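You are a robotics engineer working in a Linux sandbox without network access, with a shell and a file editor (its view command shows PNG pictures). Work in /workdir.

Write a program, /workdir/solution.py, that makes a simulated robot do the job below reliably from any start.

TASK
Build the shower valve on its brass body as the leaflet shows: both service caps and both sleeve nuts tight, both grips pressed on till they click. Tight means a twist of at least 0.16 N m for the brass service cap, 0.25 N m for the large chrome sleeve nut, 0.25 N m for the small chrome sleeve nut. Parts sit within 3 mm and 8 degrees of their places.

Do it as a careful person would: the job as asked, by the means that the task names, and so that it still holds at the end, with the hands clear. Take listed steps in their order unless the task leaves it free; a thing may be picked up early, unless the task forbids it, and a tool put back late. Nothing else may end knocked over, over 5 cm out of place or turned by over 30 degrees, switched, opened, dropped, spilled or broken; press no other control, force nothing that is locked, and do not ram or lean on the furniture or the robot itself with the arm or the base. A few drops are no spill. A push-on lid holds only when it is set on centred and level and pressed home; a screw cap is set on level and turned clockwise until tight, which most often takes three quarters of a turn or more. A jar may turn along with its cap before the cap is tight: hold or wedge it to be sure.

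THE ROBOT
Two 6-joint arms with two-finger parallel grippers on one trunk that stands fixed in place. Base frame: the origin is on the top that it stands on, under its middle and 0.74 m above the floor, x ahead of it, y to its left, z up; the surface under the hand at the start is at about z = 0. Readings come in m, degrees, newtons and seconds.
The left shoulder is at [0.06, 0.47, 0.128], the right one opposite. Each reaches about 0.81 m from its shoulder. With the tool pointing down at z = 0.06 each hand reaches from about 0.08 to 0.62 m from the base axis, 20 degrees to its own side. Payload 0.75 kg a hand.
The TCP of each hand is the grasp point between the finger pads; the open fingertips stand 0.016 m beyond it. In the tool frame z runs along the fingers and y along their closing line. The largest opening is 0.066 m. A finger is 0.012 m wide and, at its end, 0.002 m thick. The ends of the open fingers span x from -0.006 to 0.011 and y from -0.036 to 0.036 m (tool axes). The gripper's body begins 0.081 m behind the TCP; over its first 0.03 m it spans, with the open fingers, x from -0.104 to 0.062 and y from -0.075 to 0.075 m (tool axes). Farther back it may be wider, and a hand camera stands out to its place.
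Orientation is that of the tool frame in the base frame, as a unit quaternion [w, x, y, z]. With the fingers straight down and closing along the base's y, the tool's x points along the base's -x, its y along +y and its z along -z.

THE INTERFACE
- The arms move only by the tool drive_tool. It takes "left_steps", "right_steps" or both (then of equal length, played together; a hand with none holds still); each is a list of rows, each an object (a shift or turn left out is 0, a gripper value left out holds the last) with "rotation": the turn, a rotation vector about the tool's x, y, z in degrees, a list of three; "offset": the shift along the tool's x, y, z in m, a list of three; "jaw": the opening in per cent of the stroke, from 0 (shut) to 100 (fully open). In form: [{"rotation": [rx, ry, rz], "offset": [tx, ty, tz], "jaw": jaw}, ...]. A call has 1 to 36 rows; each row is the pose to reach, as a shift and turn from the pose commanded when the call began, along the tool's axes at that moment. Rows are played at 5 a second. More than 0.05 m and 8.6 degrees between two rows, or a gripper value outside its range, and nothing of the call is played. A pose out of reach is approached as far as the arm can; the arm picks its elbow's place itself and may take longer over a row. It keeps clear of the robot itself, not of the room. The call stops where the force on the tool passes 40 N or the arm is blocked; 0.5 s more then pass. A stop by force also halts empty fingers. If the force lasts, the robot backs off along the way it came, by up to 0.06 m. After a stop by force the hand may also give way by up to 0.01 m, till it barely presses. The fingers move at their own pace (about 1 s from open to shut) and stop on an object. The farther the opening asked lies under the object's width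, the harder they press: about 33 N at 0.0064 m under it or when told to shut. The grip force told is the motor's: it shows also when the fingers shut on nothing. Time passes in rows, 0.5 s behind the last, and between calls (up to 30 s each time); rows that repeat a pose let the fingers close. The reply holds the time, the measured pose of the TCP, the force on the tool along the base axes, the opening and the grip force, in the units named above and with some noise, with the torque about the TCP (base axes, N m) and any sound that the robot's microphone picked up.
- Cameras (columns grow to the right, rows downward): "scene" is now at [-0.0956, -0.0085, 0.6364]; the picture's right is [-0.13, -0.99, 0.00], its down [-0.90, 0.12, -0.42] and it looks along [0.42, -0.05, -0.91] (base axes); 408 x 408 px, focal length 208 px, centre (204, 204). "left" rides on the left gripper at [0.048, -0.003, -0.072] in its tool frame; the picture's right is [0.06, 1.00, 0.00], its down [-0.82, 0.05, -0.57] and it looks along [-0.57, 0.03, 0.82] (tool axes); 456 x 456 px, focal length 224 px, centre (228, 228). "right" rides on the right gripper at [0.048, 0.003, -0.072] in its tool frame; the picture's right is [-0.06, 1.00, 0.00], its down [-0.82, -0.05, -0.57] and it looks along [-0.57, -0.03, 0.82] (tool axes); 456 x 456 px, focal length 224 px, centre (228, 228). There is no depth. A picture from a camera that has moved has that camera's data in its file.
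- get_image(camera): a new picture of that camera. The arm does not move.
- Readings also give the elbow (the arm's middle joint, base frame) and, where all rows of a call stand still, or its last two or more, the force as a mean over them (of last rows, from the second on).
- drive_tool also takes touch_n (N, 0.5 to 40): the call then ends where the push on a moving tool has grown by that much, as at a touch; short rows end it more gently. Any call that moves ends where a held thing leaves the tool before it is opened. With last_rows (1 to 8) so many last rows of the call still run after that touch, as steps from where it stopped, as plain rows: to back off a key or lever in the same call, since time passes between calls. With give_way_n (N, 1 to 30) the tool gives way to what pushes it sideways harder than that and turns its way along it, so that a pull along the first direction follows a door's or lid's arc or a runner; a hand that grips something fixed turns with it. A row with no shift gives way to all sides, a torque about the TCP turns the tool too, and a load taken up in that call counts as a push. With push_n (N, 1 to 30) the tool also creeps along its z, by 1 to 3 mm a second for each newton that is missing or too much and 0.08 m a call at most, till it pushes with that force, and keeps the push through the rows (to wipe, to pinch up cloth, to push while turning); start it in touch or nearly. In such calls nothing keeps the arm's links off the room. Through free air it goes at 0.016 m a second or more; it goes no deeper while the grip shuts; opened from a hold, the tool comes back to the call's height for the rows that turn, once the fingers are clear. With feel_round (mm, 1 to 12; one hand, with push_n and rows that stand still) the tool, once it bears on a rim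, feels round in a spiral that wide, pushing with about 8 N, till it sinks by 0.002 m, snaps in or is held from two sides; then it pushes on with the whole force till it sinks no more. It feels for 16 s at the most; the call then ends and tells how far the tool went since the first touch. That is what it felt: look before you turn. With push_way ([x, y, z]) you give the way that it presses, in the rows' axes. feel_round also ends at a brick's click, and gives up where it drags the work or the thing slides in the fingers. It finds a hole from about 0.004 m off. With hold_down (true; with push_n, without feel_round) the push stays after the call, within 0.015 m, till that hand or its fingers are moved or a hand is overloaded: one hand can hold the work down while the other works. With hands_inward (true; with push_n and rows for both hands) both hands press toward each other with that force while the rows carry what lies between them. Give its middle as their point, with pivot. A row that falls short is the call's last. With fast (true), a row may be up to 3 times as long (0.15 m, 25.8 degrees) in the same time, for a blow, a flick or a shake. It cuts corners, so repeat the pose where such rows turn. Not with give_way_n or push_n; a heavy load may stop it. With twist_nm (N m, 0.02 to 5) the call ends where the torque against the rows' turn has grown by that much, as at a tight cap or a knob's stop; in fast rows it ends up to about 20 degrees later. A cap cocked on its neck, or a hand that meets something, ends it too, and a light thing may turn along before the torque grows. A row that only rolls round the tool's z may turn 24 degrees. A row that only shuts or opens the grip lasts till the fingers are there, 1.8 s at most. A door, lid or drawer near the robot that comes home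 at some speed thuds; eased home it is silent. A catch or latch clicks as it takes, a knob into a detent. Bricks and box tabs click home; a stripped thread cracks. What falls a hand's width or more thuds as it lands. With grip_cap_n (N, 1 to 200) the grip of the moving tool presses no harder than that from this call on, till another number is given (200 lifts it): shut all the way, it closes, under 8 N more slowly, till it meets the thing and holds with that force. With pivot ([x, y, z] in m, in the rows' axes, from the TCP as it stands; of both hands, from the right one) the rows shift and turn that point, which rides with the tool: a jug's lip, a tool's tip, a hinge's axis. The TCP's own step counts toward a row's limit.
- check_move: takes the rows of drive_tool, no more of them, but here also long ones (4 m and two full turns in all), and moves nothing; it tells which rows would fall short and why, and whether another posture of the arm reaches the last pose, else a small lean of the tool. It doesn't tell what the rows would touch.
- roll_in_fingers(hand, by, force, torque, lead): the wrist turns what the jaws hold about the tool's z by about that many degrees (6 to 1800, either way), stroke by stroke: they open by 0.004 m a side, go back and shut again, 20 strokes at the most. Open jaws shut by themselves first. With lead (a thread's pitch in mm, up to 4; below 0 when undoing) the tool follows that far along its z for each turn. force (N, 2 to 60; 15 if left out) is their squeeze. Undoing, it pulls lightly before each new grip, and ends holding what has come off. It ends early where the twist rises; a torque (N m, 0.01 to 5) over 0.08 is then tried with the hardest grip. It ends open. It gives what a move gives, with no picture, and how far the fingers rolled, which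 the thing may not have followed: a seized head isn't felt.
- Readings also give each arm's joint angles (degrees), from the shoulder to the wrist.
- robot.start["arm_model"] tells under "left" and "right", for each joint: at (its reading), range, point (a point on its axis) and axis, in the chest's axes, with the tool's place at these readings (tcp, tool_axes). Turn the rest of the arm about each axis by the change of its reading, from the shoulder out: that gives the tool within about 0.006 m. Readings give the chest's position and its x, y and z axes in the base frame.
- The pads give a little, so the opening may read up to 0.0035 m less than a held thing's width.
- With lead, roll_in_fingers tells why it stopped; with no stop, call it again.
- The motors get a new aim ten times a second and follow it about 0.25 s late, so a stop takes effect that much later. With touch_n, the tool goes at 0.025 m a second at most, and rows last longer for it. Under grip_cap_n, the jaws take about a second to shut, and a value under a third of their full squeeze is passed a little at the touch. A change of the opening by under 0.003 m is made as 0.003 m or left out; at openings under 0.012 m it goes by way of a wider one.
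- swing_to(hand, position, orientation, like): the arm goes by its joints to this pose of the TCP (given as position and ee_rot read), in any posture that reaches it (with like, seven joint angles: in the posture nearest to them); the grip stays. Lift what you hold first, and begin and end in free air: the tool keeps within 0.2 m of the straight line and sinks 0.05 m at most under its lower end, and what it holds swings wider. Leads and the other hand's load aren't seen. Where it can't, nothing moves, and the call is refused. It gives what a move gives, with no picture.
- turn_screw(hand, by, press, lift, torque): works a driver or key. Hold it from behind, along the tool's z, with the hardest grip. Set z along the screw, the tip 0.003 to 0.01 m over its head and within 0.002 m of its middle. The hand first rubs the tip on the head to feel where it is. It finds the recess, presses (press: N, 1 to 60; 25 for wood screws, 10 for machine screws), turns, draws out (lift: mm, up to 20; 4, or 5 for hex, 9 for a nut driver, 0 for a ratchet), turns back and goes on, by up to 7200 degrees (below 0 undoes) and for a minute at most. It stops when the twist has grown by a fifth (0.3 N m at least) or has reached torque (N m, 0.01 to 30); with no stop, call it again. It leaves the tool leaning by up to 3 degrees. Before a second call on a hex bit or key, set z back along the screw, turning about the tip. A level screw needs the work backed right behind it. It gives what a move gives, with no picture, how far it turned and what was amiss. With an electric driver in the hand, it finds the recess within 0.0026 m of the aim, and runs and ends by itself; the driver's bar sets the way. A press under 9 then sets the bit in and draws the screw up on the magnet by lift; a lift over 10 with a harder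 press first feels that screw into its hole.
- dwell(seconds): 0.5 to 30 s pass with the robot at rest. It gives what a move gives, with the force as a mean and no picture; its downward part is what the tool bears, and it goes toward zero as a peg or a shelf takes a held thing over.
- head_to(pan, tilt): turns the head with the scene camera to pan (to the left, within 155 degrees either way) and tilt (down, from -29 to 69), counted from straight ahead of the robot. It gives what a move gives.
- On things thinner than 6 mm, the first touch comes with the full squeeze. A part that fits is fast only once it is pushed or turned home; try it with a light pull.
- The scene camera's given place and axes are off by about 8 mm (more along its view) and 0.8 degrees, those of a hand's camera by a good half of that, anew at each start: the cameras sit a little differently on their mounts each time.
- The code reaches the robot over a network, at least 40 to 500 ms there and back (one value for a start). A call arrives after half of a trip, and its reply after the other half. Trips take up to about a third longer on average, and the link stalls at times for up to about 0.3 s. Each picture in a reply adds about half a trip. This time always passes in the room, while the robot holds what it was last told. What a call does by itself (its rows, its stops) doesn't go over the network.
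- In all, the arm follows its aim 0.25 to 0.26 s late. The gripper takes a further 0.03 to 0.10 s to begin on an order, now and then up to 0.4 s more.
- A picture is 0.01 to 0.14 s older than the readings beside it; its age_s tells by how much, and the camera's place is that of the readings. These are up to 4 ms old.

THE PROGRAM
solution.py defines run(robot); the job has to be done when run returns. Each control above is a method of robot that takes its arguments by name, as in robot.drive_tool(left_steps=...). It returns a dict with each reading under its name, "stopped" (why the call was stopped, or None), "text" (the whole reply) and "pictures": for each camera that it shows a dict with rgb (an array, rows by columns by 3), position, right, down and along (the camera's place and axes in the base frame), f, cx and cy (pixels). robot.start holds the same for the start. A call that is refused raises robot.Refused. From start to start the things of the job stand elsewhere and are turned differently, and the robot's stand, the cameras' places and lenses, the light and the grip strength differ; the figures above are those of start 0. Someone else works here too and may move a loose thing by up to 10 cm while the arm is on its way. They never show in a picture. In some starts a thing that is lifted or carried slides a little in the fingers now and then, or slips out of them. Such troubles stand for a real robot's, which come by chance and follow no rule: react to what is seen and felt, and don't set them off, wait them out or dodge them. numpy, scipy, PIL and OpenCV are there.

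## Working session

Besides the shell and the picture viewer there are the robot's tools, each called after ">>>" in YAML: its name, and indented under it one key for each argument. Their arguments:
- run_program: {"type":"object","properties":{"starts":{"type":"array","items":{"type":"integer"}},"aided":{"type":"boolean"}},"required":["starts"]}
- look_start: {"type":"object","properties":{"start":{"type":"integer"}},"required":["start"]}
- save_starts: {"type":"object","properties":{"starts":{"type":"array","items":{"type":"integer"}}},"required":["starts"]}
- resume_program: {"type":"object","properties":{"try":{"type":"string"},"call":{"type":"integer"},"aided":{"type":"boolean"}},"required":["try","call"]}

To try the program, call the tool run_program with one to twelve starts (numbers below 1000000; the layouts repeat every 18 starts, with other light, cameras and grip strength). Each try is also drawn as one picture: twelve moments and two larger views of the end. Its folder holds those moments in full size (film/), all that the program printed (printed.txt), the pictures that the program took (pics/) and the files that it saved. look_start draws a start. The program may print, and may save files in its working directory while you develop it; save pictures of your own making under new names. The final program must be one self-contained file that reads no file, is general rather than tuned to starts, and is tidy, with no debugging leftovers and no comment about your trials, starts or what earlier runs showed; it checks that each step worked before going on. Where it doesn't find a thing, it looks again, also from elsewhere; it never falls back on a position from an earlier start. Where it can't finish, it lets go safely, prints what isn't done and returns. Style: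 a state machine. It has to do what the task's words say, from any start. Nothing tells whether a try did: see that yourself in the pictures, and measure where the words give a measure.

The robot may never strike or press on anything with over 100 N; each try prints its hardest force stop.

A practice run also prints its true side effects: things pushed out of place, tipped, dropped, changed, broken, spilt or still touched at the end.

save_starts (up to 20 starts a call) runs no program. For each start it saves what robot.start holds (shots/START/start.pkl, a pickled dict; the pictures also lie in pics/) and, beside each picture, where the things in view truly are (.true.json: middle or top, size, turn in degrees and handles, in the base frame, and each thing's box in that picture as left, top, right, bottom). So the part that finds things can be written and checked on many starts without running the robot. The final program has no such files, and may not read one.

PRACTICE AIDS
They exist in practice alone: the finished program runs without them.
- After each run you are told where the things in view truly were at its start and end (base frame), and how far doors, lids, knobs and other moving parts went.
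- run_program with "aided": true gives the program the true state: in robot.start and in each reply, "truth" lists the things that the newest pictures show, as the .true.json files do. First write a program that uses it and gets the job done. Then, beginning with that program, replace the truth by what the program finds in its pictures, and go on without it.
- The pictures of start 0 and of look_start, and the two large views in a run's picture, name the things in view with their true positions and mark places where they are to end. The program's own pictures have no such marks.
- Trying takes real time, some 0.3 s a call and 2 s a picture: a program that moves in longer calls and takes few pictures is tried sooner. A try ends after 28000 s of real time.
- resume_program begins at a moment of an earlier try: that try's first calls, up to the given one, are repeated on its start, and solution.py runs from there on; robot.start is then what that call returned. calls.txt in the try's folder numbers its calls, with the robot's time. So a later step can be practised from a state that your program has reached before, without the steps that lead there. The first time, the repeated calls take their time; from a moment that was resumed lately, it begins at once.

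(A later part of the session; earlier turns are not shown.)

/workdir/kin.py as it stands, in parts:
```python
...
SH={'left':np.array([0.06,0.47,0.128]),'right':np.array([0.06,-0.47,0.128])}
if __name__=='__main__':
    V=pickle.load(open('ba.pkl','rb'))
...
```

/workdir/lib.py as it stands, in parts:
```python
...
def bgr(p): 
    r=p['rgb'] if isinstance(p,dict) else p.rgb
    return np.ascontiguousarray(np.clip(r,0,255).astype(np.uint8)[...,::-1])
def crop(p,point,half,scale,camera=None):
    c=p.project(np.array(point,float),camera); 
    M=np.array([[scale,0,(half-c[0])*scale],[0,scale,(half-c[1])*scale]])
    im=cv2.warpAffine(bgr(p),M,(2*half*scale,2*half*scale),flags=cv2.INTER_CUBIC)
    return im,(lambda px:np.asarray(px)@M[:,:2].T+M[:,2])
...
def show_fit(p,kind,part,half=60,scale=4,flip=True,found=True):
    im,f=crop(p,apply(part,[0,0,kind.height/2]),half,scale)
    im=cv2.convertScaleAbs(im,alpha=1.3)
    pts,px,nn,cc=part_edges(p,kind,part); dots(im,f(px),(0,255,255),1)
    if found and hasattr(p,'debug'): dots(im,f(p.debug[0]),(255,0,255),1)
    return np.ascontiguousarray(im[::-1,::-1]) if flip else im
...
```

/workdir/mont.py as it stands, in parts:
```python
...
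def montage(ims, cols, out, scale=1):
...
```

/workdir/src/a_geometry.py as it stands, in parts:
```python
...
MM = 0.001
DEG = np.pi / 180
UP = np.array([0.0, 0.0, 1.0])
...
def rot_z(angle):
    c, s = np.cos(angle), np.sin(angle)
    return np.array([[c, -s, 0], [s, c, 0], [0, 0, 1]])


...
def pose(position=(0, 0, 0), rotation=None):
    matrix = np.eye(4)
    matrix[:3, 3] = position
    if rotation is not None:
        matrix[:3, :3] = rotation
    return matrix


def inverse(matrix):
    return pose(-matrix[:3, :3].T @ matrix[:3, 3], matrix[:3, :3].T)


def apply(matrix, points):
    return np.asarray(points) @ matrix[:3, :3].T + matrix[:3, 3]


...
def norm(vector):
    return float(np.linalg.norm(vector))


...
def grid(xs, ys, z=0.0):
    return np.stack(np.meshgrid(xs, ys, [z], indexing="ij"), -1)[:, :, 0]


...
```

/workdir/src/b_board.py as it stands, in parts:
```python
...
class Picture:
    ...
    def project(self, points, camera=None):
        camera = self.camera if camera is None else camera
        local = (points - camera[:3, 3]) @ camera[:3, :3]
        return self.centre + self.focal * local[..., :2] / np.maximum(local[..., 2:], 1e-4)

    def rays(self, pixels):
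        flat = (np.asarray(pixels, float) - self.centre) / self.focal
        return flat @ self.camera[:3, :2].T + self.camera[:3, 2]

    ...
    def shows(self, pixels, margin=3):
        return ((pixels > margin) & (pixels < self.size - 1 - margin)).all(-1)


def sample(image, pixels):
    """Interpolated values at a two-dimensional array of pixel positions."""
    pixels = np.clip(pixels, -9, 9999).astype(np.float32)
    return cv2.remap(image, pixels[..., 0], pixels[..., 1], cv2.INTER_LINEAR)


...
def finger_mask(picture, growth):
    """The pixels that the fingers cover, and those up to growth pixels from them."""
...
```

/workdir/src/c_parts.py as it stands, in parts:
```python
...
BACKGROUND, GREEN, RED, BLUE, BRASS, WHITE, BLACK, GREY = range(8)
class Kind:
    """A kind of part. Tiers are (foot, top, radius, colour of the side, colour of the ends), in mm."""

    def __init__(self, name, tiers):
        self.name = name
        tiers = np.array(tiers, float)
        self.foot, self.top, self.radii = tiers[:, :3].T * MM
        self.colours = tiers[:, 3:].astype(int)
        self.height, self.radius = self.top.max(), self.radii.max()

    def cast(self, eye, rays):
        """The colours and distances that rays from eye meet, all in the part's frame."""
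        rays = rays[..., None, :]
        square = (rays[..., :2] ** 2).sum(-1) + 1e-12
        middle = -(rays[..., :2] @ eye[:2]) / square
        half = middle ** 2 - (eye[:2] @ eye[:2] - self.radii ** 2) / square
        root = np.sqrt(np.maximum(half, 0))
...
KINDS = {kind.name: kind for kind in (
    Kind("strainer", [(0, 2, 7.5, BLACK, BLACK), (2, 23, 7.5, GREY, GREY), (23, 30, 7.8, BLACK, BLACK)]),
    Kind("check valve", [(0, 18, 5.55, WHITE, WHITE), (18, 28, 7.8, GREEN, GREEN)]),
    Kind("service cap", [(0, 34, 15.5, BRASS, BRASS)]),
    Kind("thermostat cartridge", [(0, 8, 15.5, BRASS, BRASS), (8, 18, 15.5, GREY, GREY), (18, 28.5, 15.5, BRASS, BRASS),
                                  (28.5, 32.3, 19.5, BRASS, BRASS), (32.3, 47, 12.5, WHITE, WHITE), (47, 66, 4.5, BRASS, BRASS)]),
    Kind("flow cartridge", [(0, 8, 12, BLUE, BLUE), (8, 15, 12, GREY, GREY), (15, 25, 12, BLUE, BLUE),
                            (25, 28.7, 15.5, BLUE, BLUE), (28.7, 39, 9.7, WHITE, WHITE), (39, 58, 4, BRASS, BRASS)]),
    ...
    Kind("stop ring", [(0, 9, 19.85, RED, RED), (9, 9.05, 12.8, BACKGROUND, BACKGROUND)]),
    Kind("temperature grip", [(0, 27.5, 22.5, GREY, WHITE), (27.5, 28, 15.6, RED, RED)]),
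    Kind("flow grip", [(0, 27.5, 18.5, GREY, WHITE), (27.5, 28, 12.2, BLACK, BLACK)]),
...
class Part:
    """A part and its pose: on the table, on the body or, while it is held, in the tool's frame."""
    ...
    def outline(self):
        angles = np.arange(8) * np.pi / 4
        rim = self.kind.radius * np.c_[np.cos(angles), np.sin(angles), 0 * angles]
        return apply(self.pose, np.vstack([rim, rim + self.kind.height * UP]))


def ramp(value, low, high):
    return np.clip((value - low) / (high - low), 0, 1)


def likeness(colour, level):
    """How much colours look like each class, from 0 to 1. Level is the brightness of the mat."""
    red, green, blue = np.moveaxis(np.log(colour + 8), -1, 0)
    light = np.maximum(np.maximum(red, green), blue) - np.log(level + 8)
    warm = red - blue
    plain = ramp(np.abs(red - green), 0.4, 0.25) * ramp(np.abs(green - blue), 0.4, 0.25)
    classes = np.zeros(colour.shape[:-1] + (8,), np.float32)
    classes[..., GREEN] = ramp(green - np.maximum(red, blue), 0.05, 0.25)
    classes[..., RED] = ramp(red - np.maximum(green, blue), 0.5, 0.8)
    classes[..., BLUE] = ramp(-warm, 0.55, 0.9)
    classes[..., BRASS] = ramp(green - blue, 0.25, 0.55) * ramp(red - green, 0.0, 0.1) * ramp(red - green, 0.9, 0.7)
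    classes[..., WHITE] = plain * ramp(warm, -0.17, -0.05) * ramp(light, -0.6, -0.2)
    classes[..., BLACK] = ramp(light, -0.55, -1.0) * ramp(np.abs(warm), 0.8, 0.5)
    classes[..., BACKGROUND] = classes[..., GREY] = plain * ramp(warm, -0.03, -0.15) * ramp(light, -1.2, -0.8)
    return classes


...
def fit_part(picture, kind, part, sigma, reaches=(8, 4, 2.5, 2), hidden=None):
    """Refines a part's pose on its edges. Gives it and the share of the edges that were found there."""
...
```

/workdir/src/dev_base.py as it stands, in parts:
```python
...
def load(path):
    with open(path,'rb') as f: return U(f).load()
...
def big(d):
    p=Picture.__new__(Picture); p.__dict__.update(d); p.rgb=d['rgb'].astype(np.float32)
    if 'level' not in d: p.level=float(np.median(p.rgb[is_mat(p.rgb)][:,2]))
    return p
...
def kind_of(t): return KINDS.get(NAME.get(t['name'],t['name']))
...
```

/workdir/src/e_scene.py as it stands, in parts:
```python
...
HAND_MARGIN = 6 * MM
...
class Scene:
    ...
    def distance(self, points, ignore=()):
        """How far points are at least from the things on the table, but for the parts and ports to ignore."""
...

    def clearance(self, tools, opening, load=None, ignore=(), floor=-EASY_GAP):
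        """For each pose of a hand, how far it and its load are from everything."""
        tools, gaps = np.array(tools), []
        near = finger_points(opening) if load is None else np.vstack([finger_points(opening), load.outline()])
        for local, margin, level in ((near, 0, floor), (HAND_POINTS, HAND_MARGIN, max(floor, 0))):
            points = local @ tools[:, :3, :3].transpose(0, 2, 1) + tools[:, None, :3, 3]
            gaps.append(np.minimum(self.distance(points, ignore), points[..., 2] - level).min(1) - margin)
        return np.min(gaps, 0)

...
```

```bash
cd /workdir; cat mont.py; cat > t10.py <<'E'
from lib import *
for s in (4,6,2,13):
    D=load(f'runs/022_start{s}/log.pkl')
    print('start',s,len(D['log']),'body',D['body'][:2,3]/MM)
    if s==4: print(D['log'][0]['truth'][:3]); print([e['tag'] for e in D['log']])
    ims=[bgr(e['pic'])[::-1,::-1] for e in D['log'] if e['tag']=='sweep']
    im=np.vstack([np.hstack((ims+[0*ims[0]]*20)[i:i+5]) for i in (0,5,10)])
    cv2.imwrite(f'v/sweep{s}.png',cv2.resize(im,None,fx=.8,fy=.8,interpolation=cv2.INTER_AREA))
E
python3 t10.py
```

```text
import sys, pickle, numpy as np, cv2
def montage(ims, cols, out, scale=1):
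    ims=[cv2.resize(i,None,fx=scale,fy=scale,interpolation=cv2.INTER_CUBIC) if scale!=1 else i for i in ims]
    h=max(i.shape[0] for i in ims); w=max(i.shape[1] for i in ims)
    rows=(len(ims)+cols-1)//cols
    M=np.zeros((rows*h,cols*w,3),np.uint8)
    for k,i in enumerate(ims):
        M[(k//cols)*h:(k//cols)*h+i.shape[0],(k%cols)*w:(k%cols)*w+i.shape[1]]=i
    cv2.imwrite(out,M)
start 4 40 body [302.6   47.58]
[{'name': 'mesh strainer', 'centre': [0.506, 0.209, 0.015], 'size': [0.016, 0.016, 0.03], 'yaw': -163.0, 'tilt': 0, 'foot_top_z': [0.0, 0.03]}, {'name': 'green check valve', 'centre': [0.238, 0.087, 0.014], 'size': [0.016, 0.016, 0.028], 'yaw': 47.0, 'tilt': 0, 'foot_top_z': [0.0, 0.028]}, {'name': 'mesh strainer', 'centre': [0.51, 0.01, 0.015], 'size': [0.016, 0.016, 0.03], 'yaw': 142.0, 'tilt': 0, 'foot_top_z': [0.0, 0.03]}]
['cal', 'cal', 'cal', 'cal', 'cal', 'cal', 'cal', 'sweep', 'sweep', 'sweep', 'sweep', 'sweep', 'sweep', 'sweep', 'cal', 'cal', 'cal', 'cal', 'cal', 'cal', 'sweep', 'sweep', 'sweep', 'sweep', 'sweep', 'sweep', 'sweep', 'hover', 'hover', 'hover', 'hover', 'hover', 'hover', 'hover', 'hover', 'hover', 'hover', 'hover', 'hover', 'hover']
start 6 40 body [257.5  100.28]
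start 2 39 body [254.66   3.89]
start 13 39 body [204.01 -51.7 ]
```

View /workdir/v/sweep4.png

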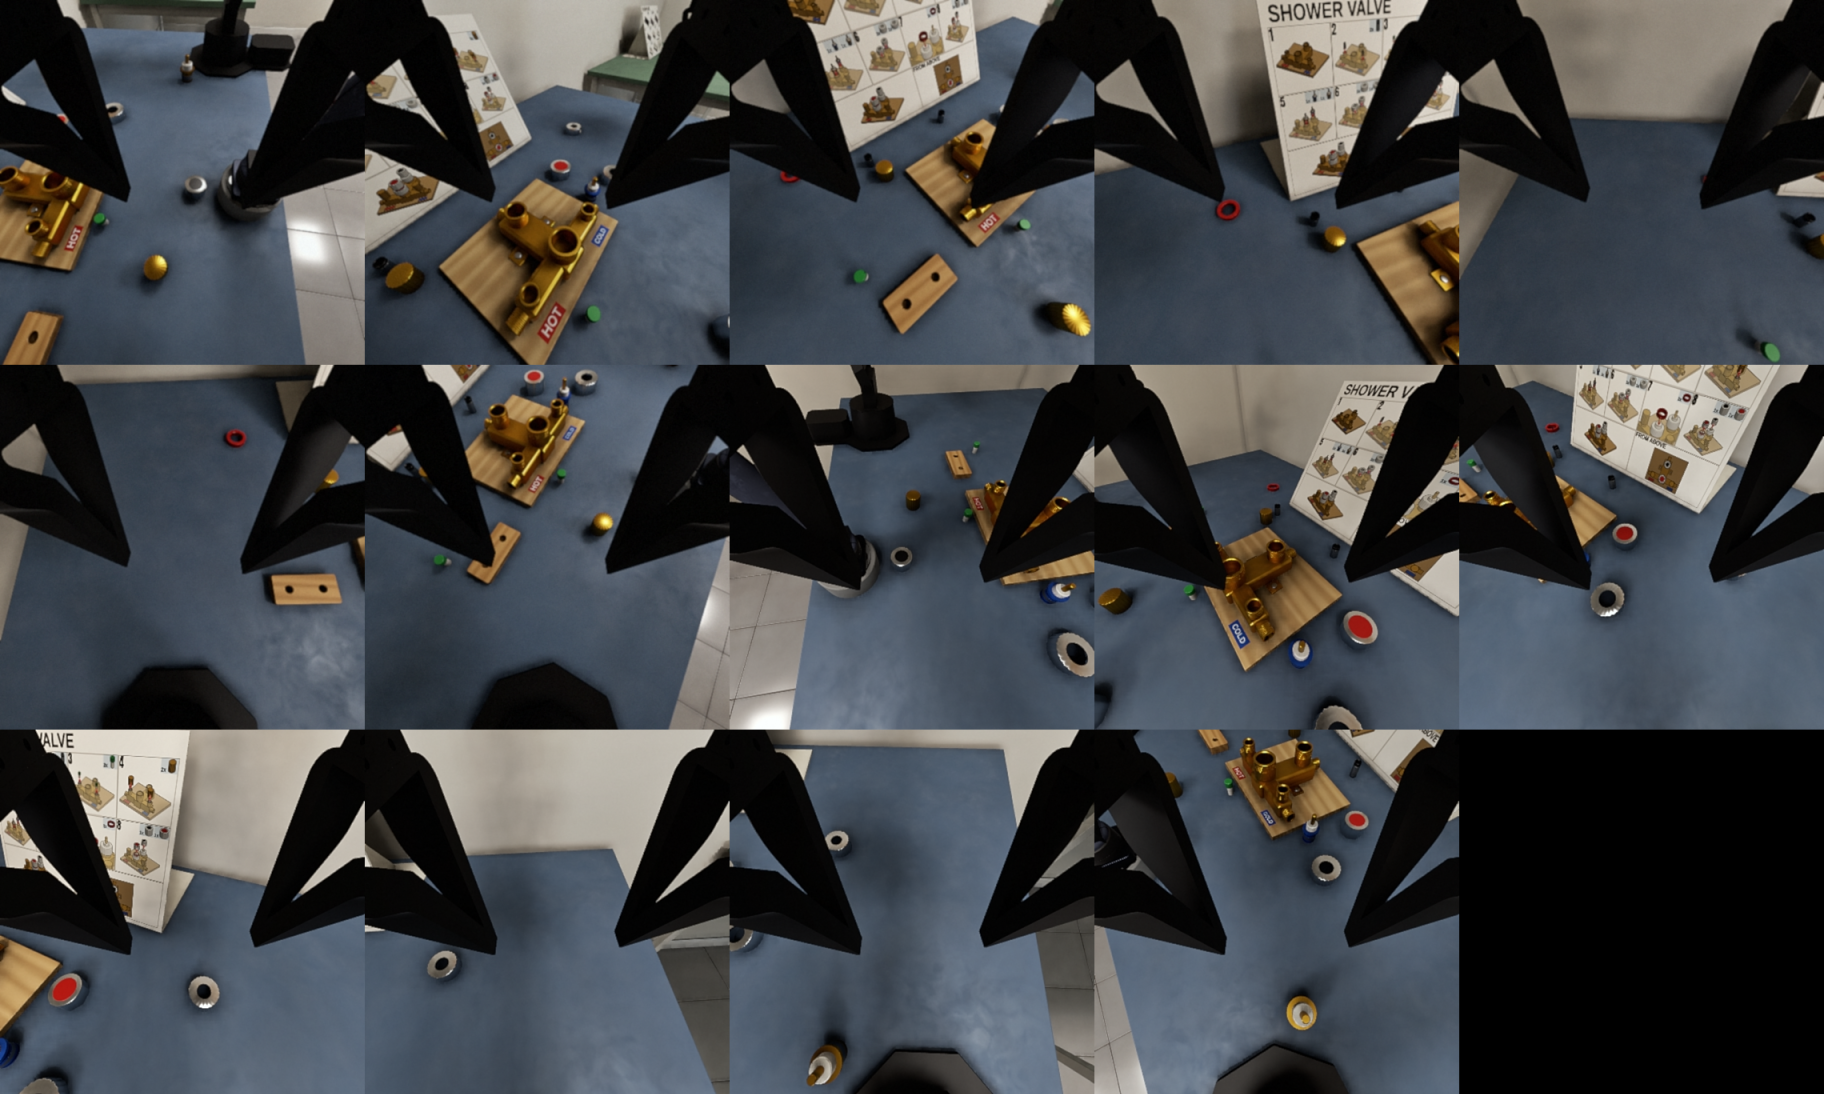

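```bash
cd /workdir; cat > t11.py <<'E'
from lib import *
rows={k:[] for k in KINDS}
for s in (4,6,2,13):
    D=load(f'runs/022_start{s}/log.pkl'); errs=[]
    for e in D['log']:
        p=big(e['pic']); fm=finger_mask(p,2)
        for t in e['truth'] or []:
            k=kind_of(t)
            if not k: continue
            part=pose(np.array(t['centre'])*[1,1,0]); px=p.project(Part(k,part).outline())
            if not p.shows(px).all() or fm[px[:,1].astype(int),px[:,0].astype(int)].any(): continue
            dist=norm(p.camera[:3,3]-part[:3,3])
            if dist>0.42: continue
            new,share=fit_part(p,k,part,[0.01,0.01,1e-5,1e-4,1e-4,1e-4],(5,3,2))
            errs.append((e['tag'],k.name,dist,*(new[:2,3]-part[:2,3])/MM,share))
            half=int(p.focal*0.045/((part[:3,3]-p.camera[:3,3])@p.camera[:3,2]))
            im,f=crop(p,apply(part,[0,0,k.height/2]),half,4); im=cv2.resize(im,(110,110),interpolation=cv2.INTER_AREA)[::-1,::-1]
            rows[k.name].append(im)
    for tag in ('cal','sweep','hover'):
        a=np.array([x[2:] for x in errs if x[0]==tag]); 
        print(s,tag,len(a),'mean',a[:,1:3].mean(0),'med abs',np.median(np.hypot(a[:,1],a[:,2])).round(2),'max',np.hypot(a[:,1],a[:,2]).max().round(1),'share',np.median(a[:,3]).round(2))
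ims=[]
for k,v in rows.items():
    idx=np.linspace(0,len(v)-1,16).astype(int); ims+=[v[i] for i in idx]
montage(ims,16,'v/kinds.png')
E
python3 t11.py
```

```text
4 cal 37 mean [-2.67 -2.7 ] med abs 3.98 max 7.9 share 0.75
4 sweep 33 mean [-3.13 -2.45] med abs 4.06 max 7.9 share 0.81
4 hover 27 mean [-2.81 -2.1 ] med abs 3.54 max 15.5 share 0.64
6 cal 22 mean [2.18 0.56] med abs 2.53 max 5.2 share 0.73
6 sweep 33 mean [2.03 0.72] med abs 2.3 max 4.2 share 0.85
6 hover 22 mean [2.16 0.88] med abs 2.55 max 5.1 share 0.67
2 cal 25 mean [-1.75  4.06] med abs 5.17 max 8.6 share 0.7
2 sweep 30 mean [-0.13  4.28] med abs 5.74 max 10.1 share 0.75
2 hover 24 mean [0.65 3.34] med abs 4.59 max 9.1 share 0.4
13 cal 42 mean [-0.91 -1.78] med abs 2.5 max 5.5 share 0.77
13 sweep 39 mean [-0.98 -1.41] med abs 1.97 max 3.8 share 0.81
13 hover 32 mean [-1.11 -1.61] med abs 2.1 max 5.2 share 0.7
```

View /workdir/v/kinds.png

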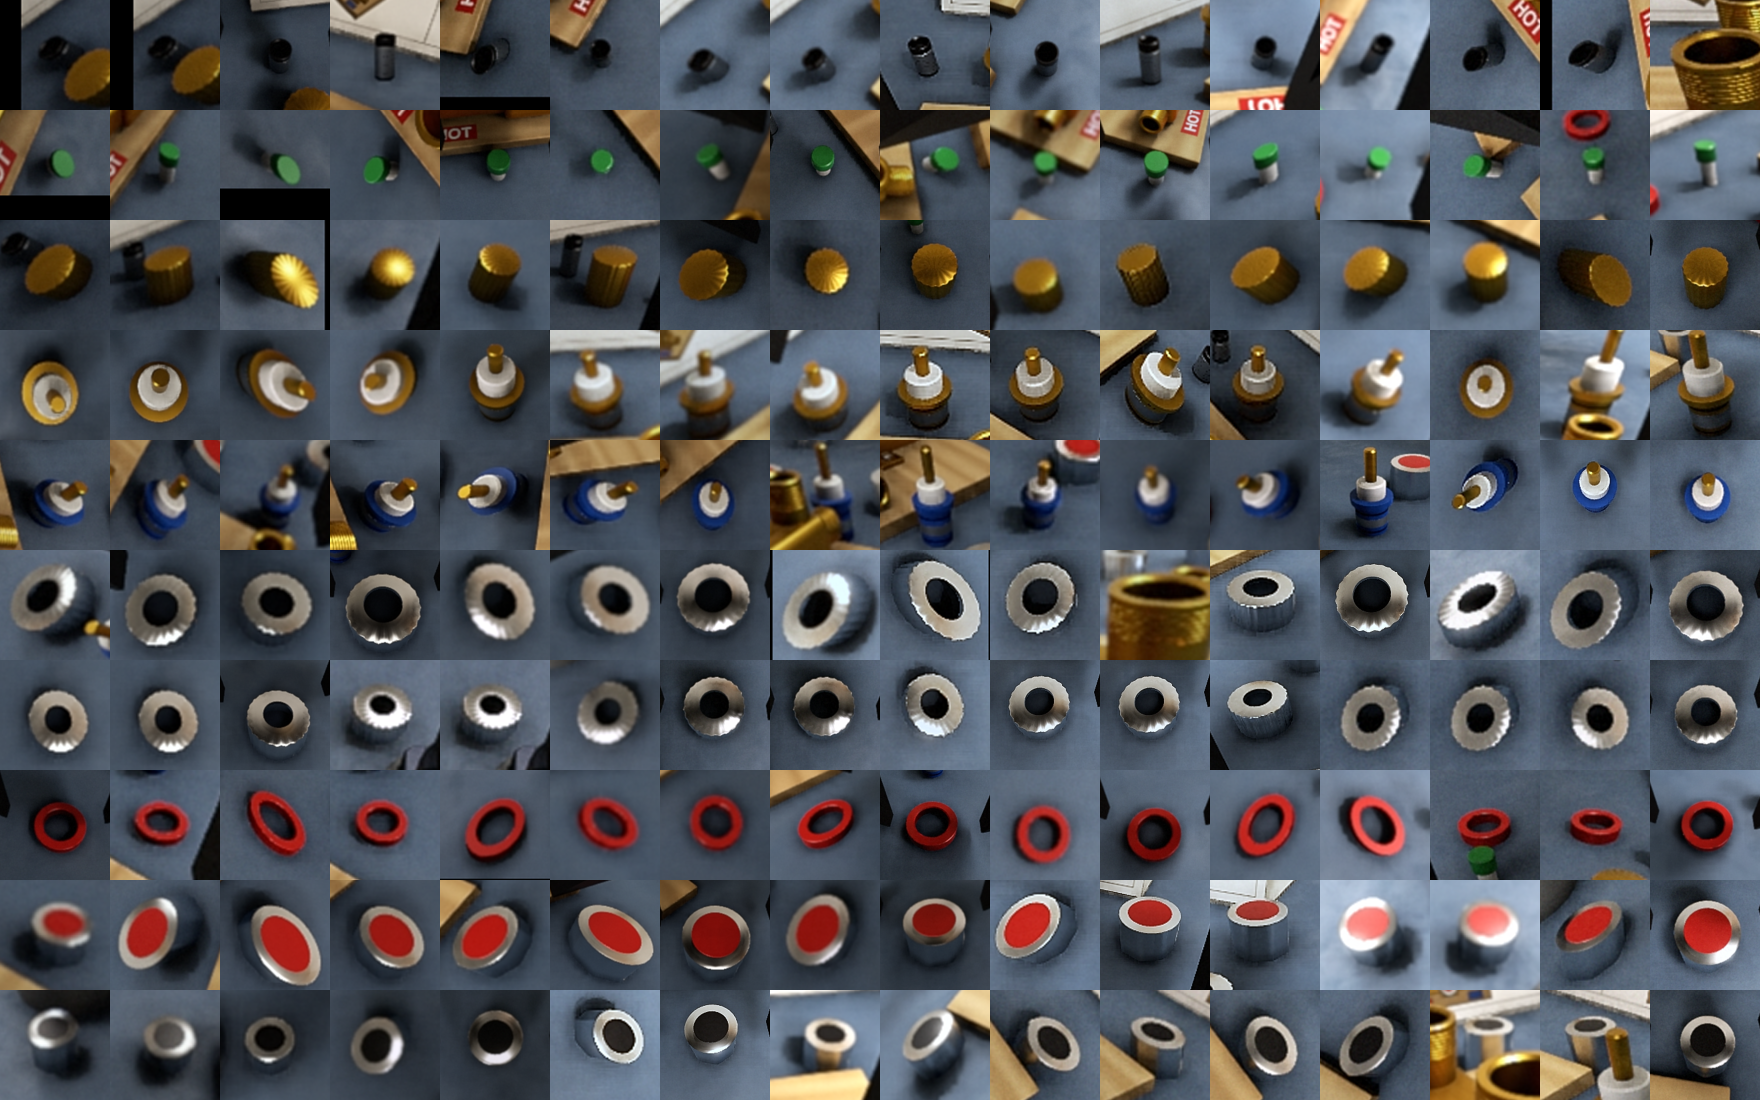

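```bash
cd /workdir; cat > t12.py <<'E'
from lib import *
import collections
S=collections.defaultdict(list)
names='BG GREEN RED BLUE BRASS WHITE BLACK GREY'.split()
for s in (4,6,2,13):
    D=load(f'runs/022_start{s}/log.pkl')
    for e in D['log']:
        p=big(e['pic']); fm=finger_mask(p,2)
        lg=np.log(p.rgb+8); F=np.stack([lg[...,0]-lg[...,1],lg[...,1]-lg[...,2],lg.max(2)-np.log(p.level+8)],-1)
        b=p.project(apply(D['body'],grid(np.linspace(0.04,0.13,10),np.r_[-0.1,-0.08,-0.06,0.06,0.08,0.1],0.012))).reshape(-1,2); b=b[p.shows(b)].round().astype(int); b=b[~fm[b[:,1],b[:,0]]]
        S[s,'wood',''].append(F[b[:,1],b[:,0]])
        for t in e['truth'] or []:
            k=kind_of(t)
            if not k: continue
            part=pose(np.array(t['centre'])*[1,1,0]+np.r_[D['body'][:2,3]-np.round(D['body'][:2,3]/0.05)*0.05,0]); px=p.project(Part(k,part).outline())
            if not p.shows(px).all() or fm[px[:,1].astype(int),px[:,0].astype(int)].any(): continue
            if norm(p.camera[:3,3]-part[:3,3])>0.42: continue
            part,share=fit_part(p,k,part,[0.01,0.01,1e-5,1e-4,1e-4,1e-4],(5,3,2))
            if share<0.4: continue
            lo,hi=np.maximum(px.min(0)-5,0).astype(int),np.minimum(px.max(0)+5,455).astype(int)
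            g=grid(np.arange(lo[0],hi[0]),np.arange(lo[1],hi[1]))[...,:2]
            c=k.cast(apply(inverse(part),p.camera[:3,3]),p.rays(g))[0]
            for cl in np.unique(c):
                m=cv2.erode((c==cl).astype(np.uint8),np.ones((3,3)))>0; q=g[m].astype(int)
                q=q[np.random.permutation(len(q))[:60]]
                S[s,names[cl],k.name if cl else ''].append(F[q[:,1],q[:,0]])
keys=sorted({k[1:] for k in S})
for k in keys:
    out=f'{k[0]:6s}{k[1][:10]:11s}'
    for s in (4,6,2,13):
        a=np.vstack(S[(s,)+k]) if S[(s,)+k] else np.zeros((1,3))
        if not len(a): continue
        q=np.percentile(a,[10,90],axis=0)
        out+=' | '+' '.join(f'{q[0,i]:.2f}..{q[1,i]:.2f}'.replace('0.','.') for i in range(3))
    print(out)
E
python3 t12.py
```

```text
BG                | -.17...06 -.18...08 -1.03...13 | -.17..-.09 -.17..-.10 -.82...04 | -.16..-.03 -.17..-.05 -.82...07 | -.17...05 -.17...02 -.84...25
BLACK flow grip   | .02...13 .0...09 -2.11..-.09 | .03...12 .05...20 -1.78..-.97 | .06...14 .03...15 -1.6..-1.19 | .03...16 .01...19 -1.63..-.46
BLACK large nut   | -.19...08 -.22...00 -2.38..-1.43 | -.2...09 -.19...11 -2.4..-1.26 | -.21...09 -.22...09 -2.58..-1.36 | -.22...07 -.23...04 -2.61..-1.24
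BLACK small nut   | -.17...12 -.22...00 -2.53..-1.26 | -.18...08 -.17...18 -2.53..-1.16 | -.26...07 -.21...00 -2.61..-1.10 | -.25...13 -.27...10 -2.93..-1.49
BLACK strainer    | -.12...11 -.16...09 -2.38..-1.00 | -.12...11 -.1...12 -2.53..-1.03 | -.11...12 -.13...12 -2.79..-.89 | -.12...15 -.15...12 -2.7..-.95
BLUE  flow cartr  | -.86..-.18 -.99..-.47 -1.02...19 | -.89..-.22 -.92..-.52 -.95...09 | -.76..-.39 -.79..-.60 -.7..-.01 | -.71..-.46 -.76..-.63 -.34...16
BRASS flow cartr  | .21...48 .55..1.53 -.61...36 | .23...44 .52..1.61 -.5...40 | .16...40 .53..1.65 -.67...27 | .16...40 .41..1.53 -.16...20
BRASS service ca  | .17...43 .51..1.59 -1.28...47 | .21...43 .69..1.72 -1.04...53 | .1...41 .39..1.51 -1.11...17 | .14...39 .54..1.54 -1.13...48
BRASS thermostat  | .0...00 .0...00 .0...00 | .22...44 .43..1.53 -.38...32 | .24...51 .39..1.59 -1.25...13 | .24...45 .5..1.64 -1.06...07
GREEN check valv  | -1.07..-.45 .43...94 -.74...34 | -1.06..-.75 .64...94 -.28...32 | -1.09..-.70 .61...99 -1.05...21 | -1.12..-.49 .43...92 -.82...40
GREY  flow cartr  | -.19...26 -.33...49 -1.48..-.35 | -.18..-.06 -.27..-.09 -1.08..-.30 | -.26..-.18 -.3..-.21 -1.5..-1.28
GREY  flow grip   | -.21..-.11 -.22..-.14 -1.47..-.41 | -.22..-.08 -.2..-.07 -1.03..-.65 | -.18..-.13 -.21..-.15 -.68..-.23 | -.2...25 -.2...44 -1.17..-.05
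GREY  large nut   | -.2..-.10 -.21..-.12 -.88..-.35 | -.23..-.05 -.19..-.08 -.79..-.34 | -.19..-.11 -.19..-.13 -.82..-.28 | -.21..-.10 -.22..-.13 -.93..-.14
GREY  small nut   | -.16..-.10 -.18..-.12 -.57..-.45 | -.2..-.08 -.19..-.11 -.76..-.24 | -.21..-.13 -.19..-.14 -1.1..-.16 | -.23..-.11 -.21..-.12 -.85..-.31
GREY  strainer    | -.17...00 -.21...00 -1.76..-.53 | -.19...00 -.15...00 -1.68..-.61 | -.18..-.05 -.19..-.05 -1.6..-.76 | -.19...25 -.19...50 -1.46...00
GREY  temperatur  | -.22..-.14 -.22..-.15 -.93..-.24 | -.22..-.10 -.21..-.12 -.75..-.25 | -.21..-.13 -.21..-.14 -1.07..-.23 | -.22..-.12 -.21..-.13 -1.09..-.06
GREY  thermostat  | .0...00 .0...00 .0...00 | -.14..-.04 -.12..-.05 -1.16..-.60 | -.14...03 -.16...00 -1.62..-.91 | -.14...45 -.15...96 -1.38...49
RED   stop ring   | 1.38..1.90 -.12...25 -.06...55 | 1.18..1.89 .0...23 -.38...65 | 1.18..1.91 .0...19 -.31...44 | .98..1.84 -.02...18 -.48...54
RED   temperatur  | 1.28..1.77 .15...25 .22...57 | 1.02..1.71 .14...31 .35...59 | .99..1.60 .14...22 .11...30 | .24..1.55 .03...20 .35...56
WHITE check valv  | .0...07 .0...09 -1.08...36 | .01...06 .03...08 -.48...48 | -.03...06 -.02...10 -.86...04 | .0...13 .0...17 -.84...25
WHITE flow cartr  | .01...07 -.0...10 -.22...77 | .02...06 -.01...08 .09...78 | -.03...03 -.03...06 -.11...46 | .01...03 -.01...03 .39...54
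WHITE flow grip   | -.01...08 .0...12 -.43...88 | .01...13 -.03...18 -.29...90 | -.03...05 -.01...11 -.23...40 | .02...08 .03...11 .01...58
WHITE large nut   | .04...09 .06...13 -.23...46 | .04...11 .05...14 -.05...66 | -.02...07 .0...12 -.09...50 | .0...07 -.01...10 -.3...64
WHITE small nut   | .04...11 .06...14 .0...49 | .0...08 -.01...15 -.4...84 | -.01...06 .01...11 -.35...48 | .02...10 .03...12 -.4...37
WHITE temperatur  | .04...14 .06...14 -.07...60 | .04...14 .05...14 .09...71 | -.01...08 .0...09 -.19...50 | -.0...12 -.0...09 -.16...57
WHITE thermostat  | .0...00 .0...00 .0...00 | .03...07 .02...10 .23...71 | -.02...06 -.01...11 -.07...59 | .0...07 .01...10 -.12...57
wood              | .19...31 .39...56 .08...65 | .2...31 .39...57 .08...62 | .08...29 .3...82 -.04...47 | .12...32 .31...83 .03...55
```

```bash
cd /workdir; python3 - <<'E'
import re
s=open('src/c_parts.py').read()
s=s.replace('''    """A kind of part. Tiers are (foot, top, radius, colour of the side, colour of the ends), in mm."""

    def __init__(self, name, tiers):
        self.name = name
''','''    """A kind of part. Tiers are (foot, top, radius, colour of the side, colour of the ends), in mm.

    The key is the number of the tier that is easiest to spot from above.
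    """

    def __init__(self, name, key, tiers):
        self.name, self.key = name, key
''')
for n,k in (("strainer",2),("check valve",1),("service cap",0),("thermostat cartridge",4),("flow cartridge",4),("large nut",1),("small nut",1),("stop ring",0),("temperature grip",1),("flow grip",1)):
    s=s.replace(f'Kind("{n}", [',f'Kind("{n}", {k}, [')
s=s.replace("ramp(green - blue, 0.25, 0.55) * ramp(red - green, 0.0, 0.1)","ramp(green - blue, 0.45, 0.85) * ramp(red - green, 0.0, 0.1)")
open('src/c_parts.py','w').write(s)
E
cat > src/e_spot.py <<'E'


# --------------------------------------------------------------------------
# Finding the loose parts in a hand camera's picture.
# --------------------------------------------------------------------------

SIGHT_RANGE = 0.45
SURE, UNLIKE = 0.55, 0.25
TABLE_SIGMA = [10 * MM, 10 * MM, 1e-6, 1e-5, 1e-5, 1e-5]


def resemblance(picture, part):
    """How well the colours in and around a part's outline agree with it, up to 1; None if it is out of view."""
    corners = picture.project(part.outline())
    low, high = corners.min(0), corners.max(0)
    rim = max(0.15 * (high - low).min(), 3)
    if (high - low).max() > 400:
        return None
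    pixels = grid(*np.linspace(low - rim, high + rim, 30).T)[..., :2]
    to_part = inverse(part.pose)
    colours = part.kind.cast(apply(to_part, picture.camera[:3, 3]), picture.rays(pixels) @ part.pose[:3, :3])[0]
    column, row = np.clip(pixels.round().astype(int), 0, picture.size - 1).transpose(2, 0, 1)
    visible = picture.shows(pixels, 0) & ~picture.fingers[row, column]
    inside = colours != BACKGROUND
    if (visible & inside).sum() < 0.75 * inside.sum() or not inside.any():
        return None
    near = visible & (cv2.dilate(inside.astype(np.uint8), np.ones((7, 7))) > 0) & (colours != GREY)
    colours, classes = colours[near], picture.classes[row[near], column[near]]
    counts = np.bincount(colours, minlength=8)
    scores = [classes[colours == c, c].mean() - classes[colours != c, c].mean() for c in np.flatnonzero(counts)]
    return float(np.average(scores, weights=counts[counts > 0] ** 0.5)) if len(scores) > 1 else None


def key_spots(picture, kind):
    """Places on the table where the picture shows a disc like the kind's key tier."""
    cell, key = 2 * MM, kind.key
    span = np.arange(-SIGHT_RANGE, SIGHT_RANGE, cell) * 0.9
    table = picture.camera[:3, 3] * [1, 1, 0] + grid(span, span, (kind.foot[key] + kind.top[key]) / 2)
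    evidence = np.where(picture.fingers, 0, picture.classes[..., kind.colours[key, 1]])
    top_view = sample(evidence, picture.project(table))
    radius = np.linalg.norm(grid(np.arange(-14, 15), np.arange(-14, 15)), axis=2) * cell * 0.9
    disc, rim = radius < kind.radii[key], np.abs(radius - kind.radii[key] - 4 * MM) < 2.5 * MM
    response = cv2.filter2D(top_view, -1, disc / disc.sum() - rim / rim.sum())
    return table[(response > 0.25) & (response == cv2.dilate(response, np.ones((9, 9))))] * [1, 1, 0]


def examine(picture, part):
    """The part, refined where it stands, with its resemblance as its score; None if it is out of view."""
    if resemblance(picture, part) is None:
        return None
    fitted = Part(part.kind, fit_part(picture, part.kind, part.pose, TABLE_SIGMA, (5, 3, 2))[0])
    fitted.score = resemblance(picture, fitted)
    fitted.range = norm(picture.camera[:3, 3] - fitted.middle)
    return None if fitted.score is None else fitted


def overlap(first, second):
    return norm((first.middle - second.middle)[:2]) < 0.8 * (first.kind.radius + second.kind.radius)


def standing_parts(picture, scene, kinds):
    """The parts of these kinds that the picture shows standing on the table."""
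    found = []
    for kind in kinds:
        for place in key_spots(picture, kind):
            part = Part(kind, pose(place))
            if scene.in_sight(picture, part, scene.loose) and (resemblance(picture, part) or 0) > UNLIKE:
                found.append(examine(picture, part))
    found = sorted((part for part in found if part and part.score > 0.3), key=lambda part: -part.score)
    return [part for i, part in enumerate(found) if not any(overlap(part, better) for better in found[:i])]
E
python3 - <<'E'
s=open('/workdir/src/e_scene.py').read()
s=s.replace('''    def clearance(self''','''    def in_sight(self, picture, part, ignore=()):
        """Whether a part is near enough to the camera, with nothing in between."""
        eye, top = picture.camera[:3, 3], part.outline()[8:].mean(0)
        return (norm(eye - top) < SIGHT_RANGE
                and self.distance(np.linspace(top, eye, 60), [part, *ignore]).min() > -HAND_MARGIN / 2
                and self.distance(part.outline()[:8].mean(0)[None] + 2 * MM * UP, [part, *ignore])[0] > -HAND_MARGIN)

    def clearance(self''')
open('/workdir/src/e_scene.py','w').write(s)
E
cat > t13.py <<'E'
from lib import *
import collections
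class A: pass
def scene_of(D):
    arms=[]
    for y in (0.47,-0.47): a=A(); a.shoulder=np.array([0.06,y,0.128]); arms.append(a)
    sc=Scene(arms); sc.body=D['body']; off=np.r_[D['body'][:2,3]-np.round(D['body'][:2,3]/0.05)*0.05,0]
    for t in D['seen']:
        c=np.array(t['centre'])*[1,1,0]+off
        if 'holder' in t['name']: sc.holder=pose(c,rot_z(t['yaw']*DEG))
        if 'leaflet' in t['name']: sc.leaflet=pose(c-[0.097,0,0],D['leaflet'][:3,:3])
    return sc,off
if __name__=='__main__':
  R=collections.defaultdict(list); bad=[]; t0=time.time(); n=0
  for s in (4,6,2,13):
    D=load(f'runs/022_start{s}/log.pkl'); sc,off=scene_of(D)
    for e in D['log']:
        p=big(e['pic']); p.fingers=finger_mask(p,2); p.classes=likeness(p.rgb,p.level); n+=1
        found=standing_parts(p,sc,KINDS.values())
        T=[Part(kind_of(t),pose(np.array(t['centre'])*[1,1,0]+off)) for t in (e['truth'] or [])+(D['seen'] if e['tag']!='hover' else []) if kind_of(t)]
        for f in found:
            ok=any(t.kind is f.kind and norm(t.middle-f.middle)<0.012 for t in T)
            R[f.kind.name,ok].append(f.score)
            if (not ok and f.score>0.45) or (ok and f.score<0.5):
                im=show_fit(p,f.kind,f.pose,30,2,found=False); cv2.putText(im,f'{"TP" if ok else "FP"} {f.kind.name[:6]} {f.score:.2f}',(0,12),0,0.4,(255,255,255)); bad.append(im)
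        for t in T[:len([t for t in e['truth'] or [] if kind_of(t)])]:
            if sc.in_sight(p,t) and resemblance(p,t) is not None and not any(t.kind is f.kind and norm(t.middle-f.middle)<0.012 for f in found):
                R[t.kind.name,'miss'].append(1)
                im=show_fit(p,t.kind,t.pose,30,2,found=False); cv2.putText(im,f'miss {t.kind.name[:6]} {resemblance(p,t):.2f}',(0,12),0,0.4,(0,255,0)); bad.append(im)
  print('s/pic',(time.time()-t0)/n)
  for k in KINDS: print(f'{k:22s}',len(R[k,True]),np.percentile(R[k,True],[0,10,50,90]),'miss',len(R[k,'miss']),'FP',np.sort(R[k,False])[::-1][:8])
  print(len(bad)); montage(bad[:140],14,'v/bad.png')
E
python3 t13.py
```

```text
s/pic 0.286769631542737
strainer               108 [0.31 0.44 0.66 0.76] miss 7 FP [0.75 0.69 0.68 0.66 0.65 0.65 0.64 0.61]
check valve            77 [0.33 0.54 0.72 0.84] miss 7 FP [0.86 0.82 0.67]
service cap            52 [0.38 0.63 0.74 0.83] miss 10 FP [0.81 0.73 0.71 0.66 0.61 0.56 0.55 0.41]
thermostat cartridge   33 [0.52 0.57 0.72 0.84] miss 3 FP [0.41 0.41 0.38 0.37 0.37 0.36 0.36 0.34]
flow cartridge         32 [0.37 0.57 0.73 0.84] miss 2 FP [0.42 0.35 0.31]
large nut              31 [0.77 0.82 0.86 0.92] miss 0 FP [0.32]
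small nut              14 [0.75 0.81 0.86 0.89] miss 0 FP [0.66 0.65 0.64 0.47 0.44 0.44 0.39]
stop ring              37 [0.58 0.62 0.68 0.75] miss 2 FP [0.41 0.34 0.31]
temperature grip       35 [0.7  0.77 0.87 0.92] miss 2 FP [0.67 0.64 0.63 0.62 0.61 0.61 0.6  0.59]
flow grip              20 [0.47 0.62 0.73 0.85] miss 10 FP [0.73 0.52 0.51 0.45 0.37 0.31]
216
```

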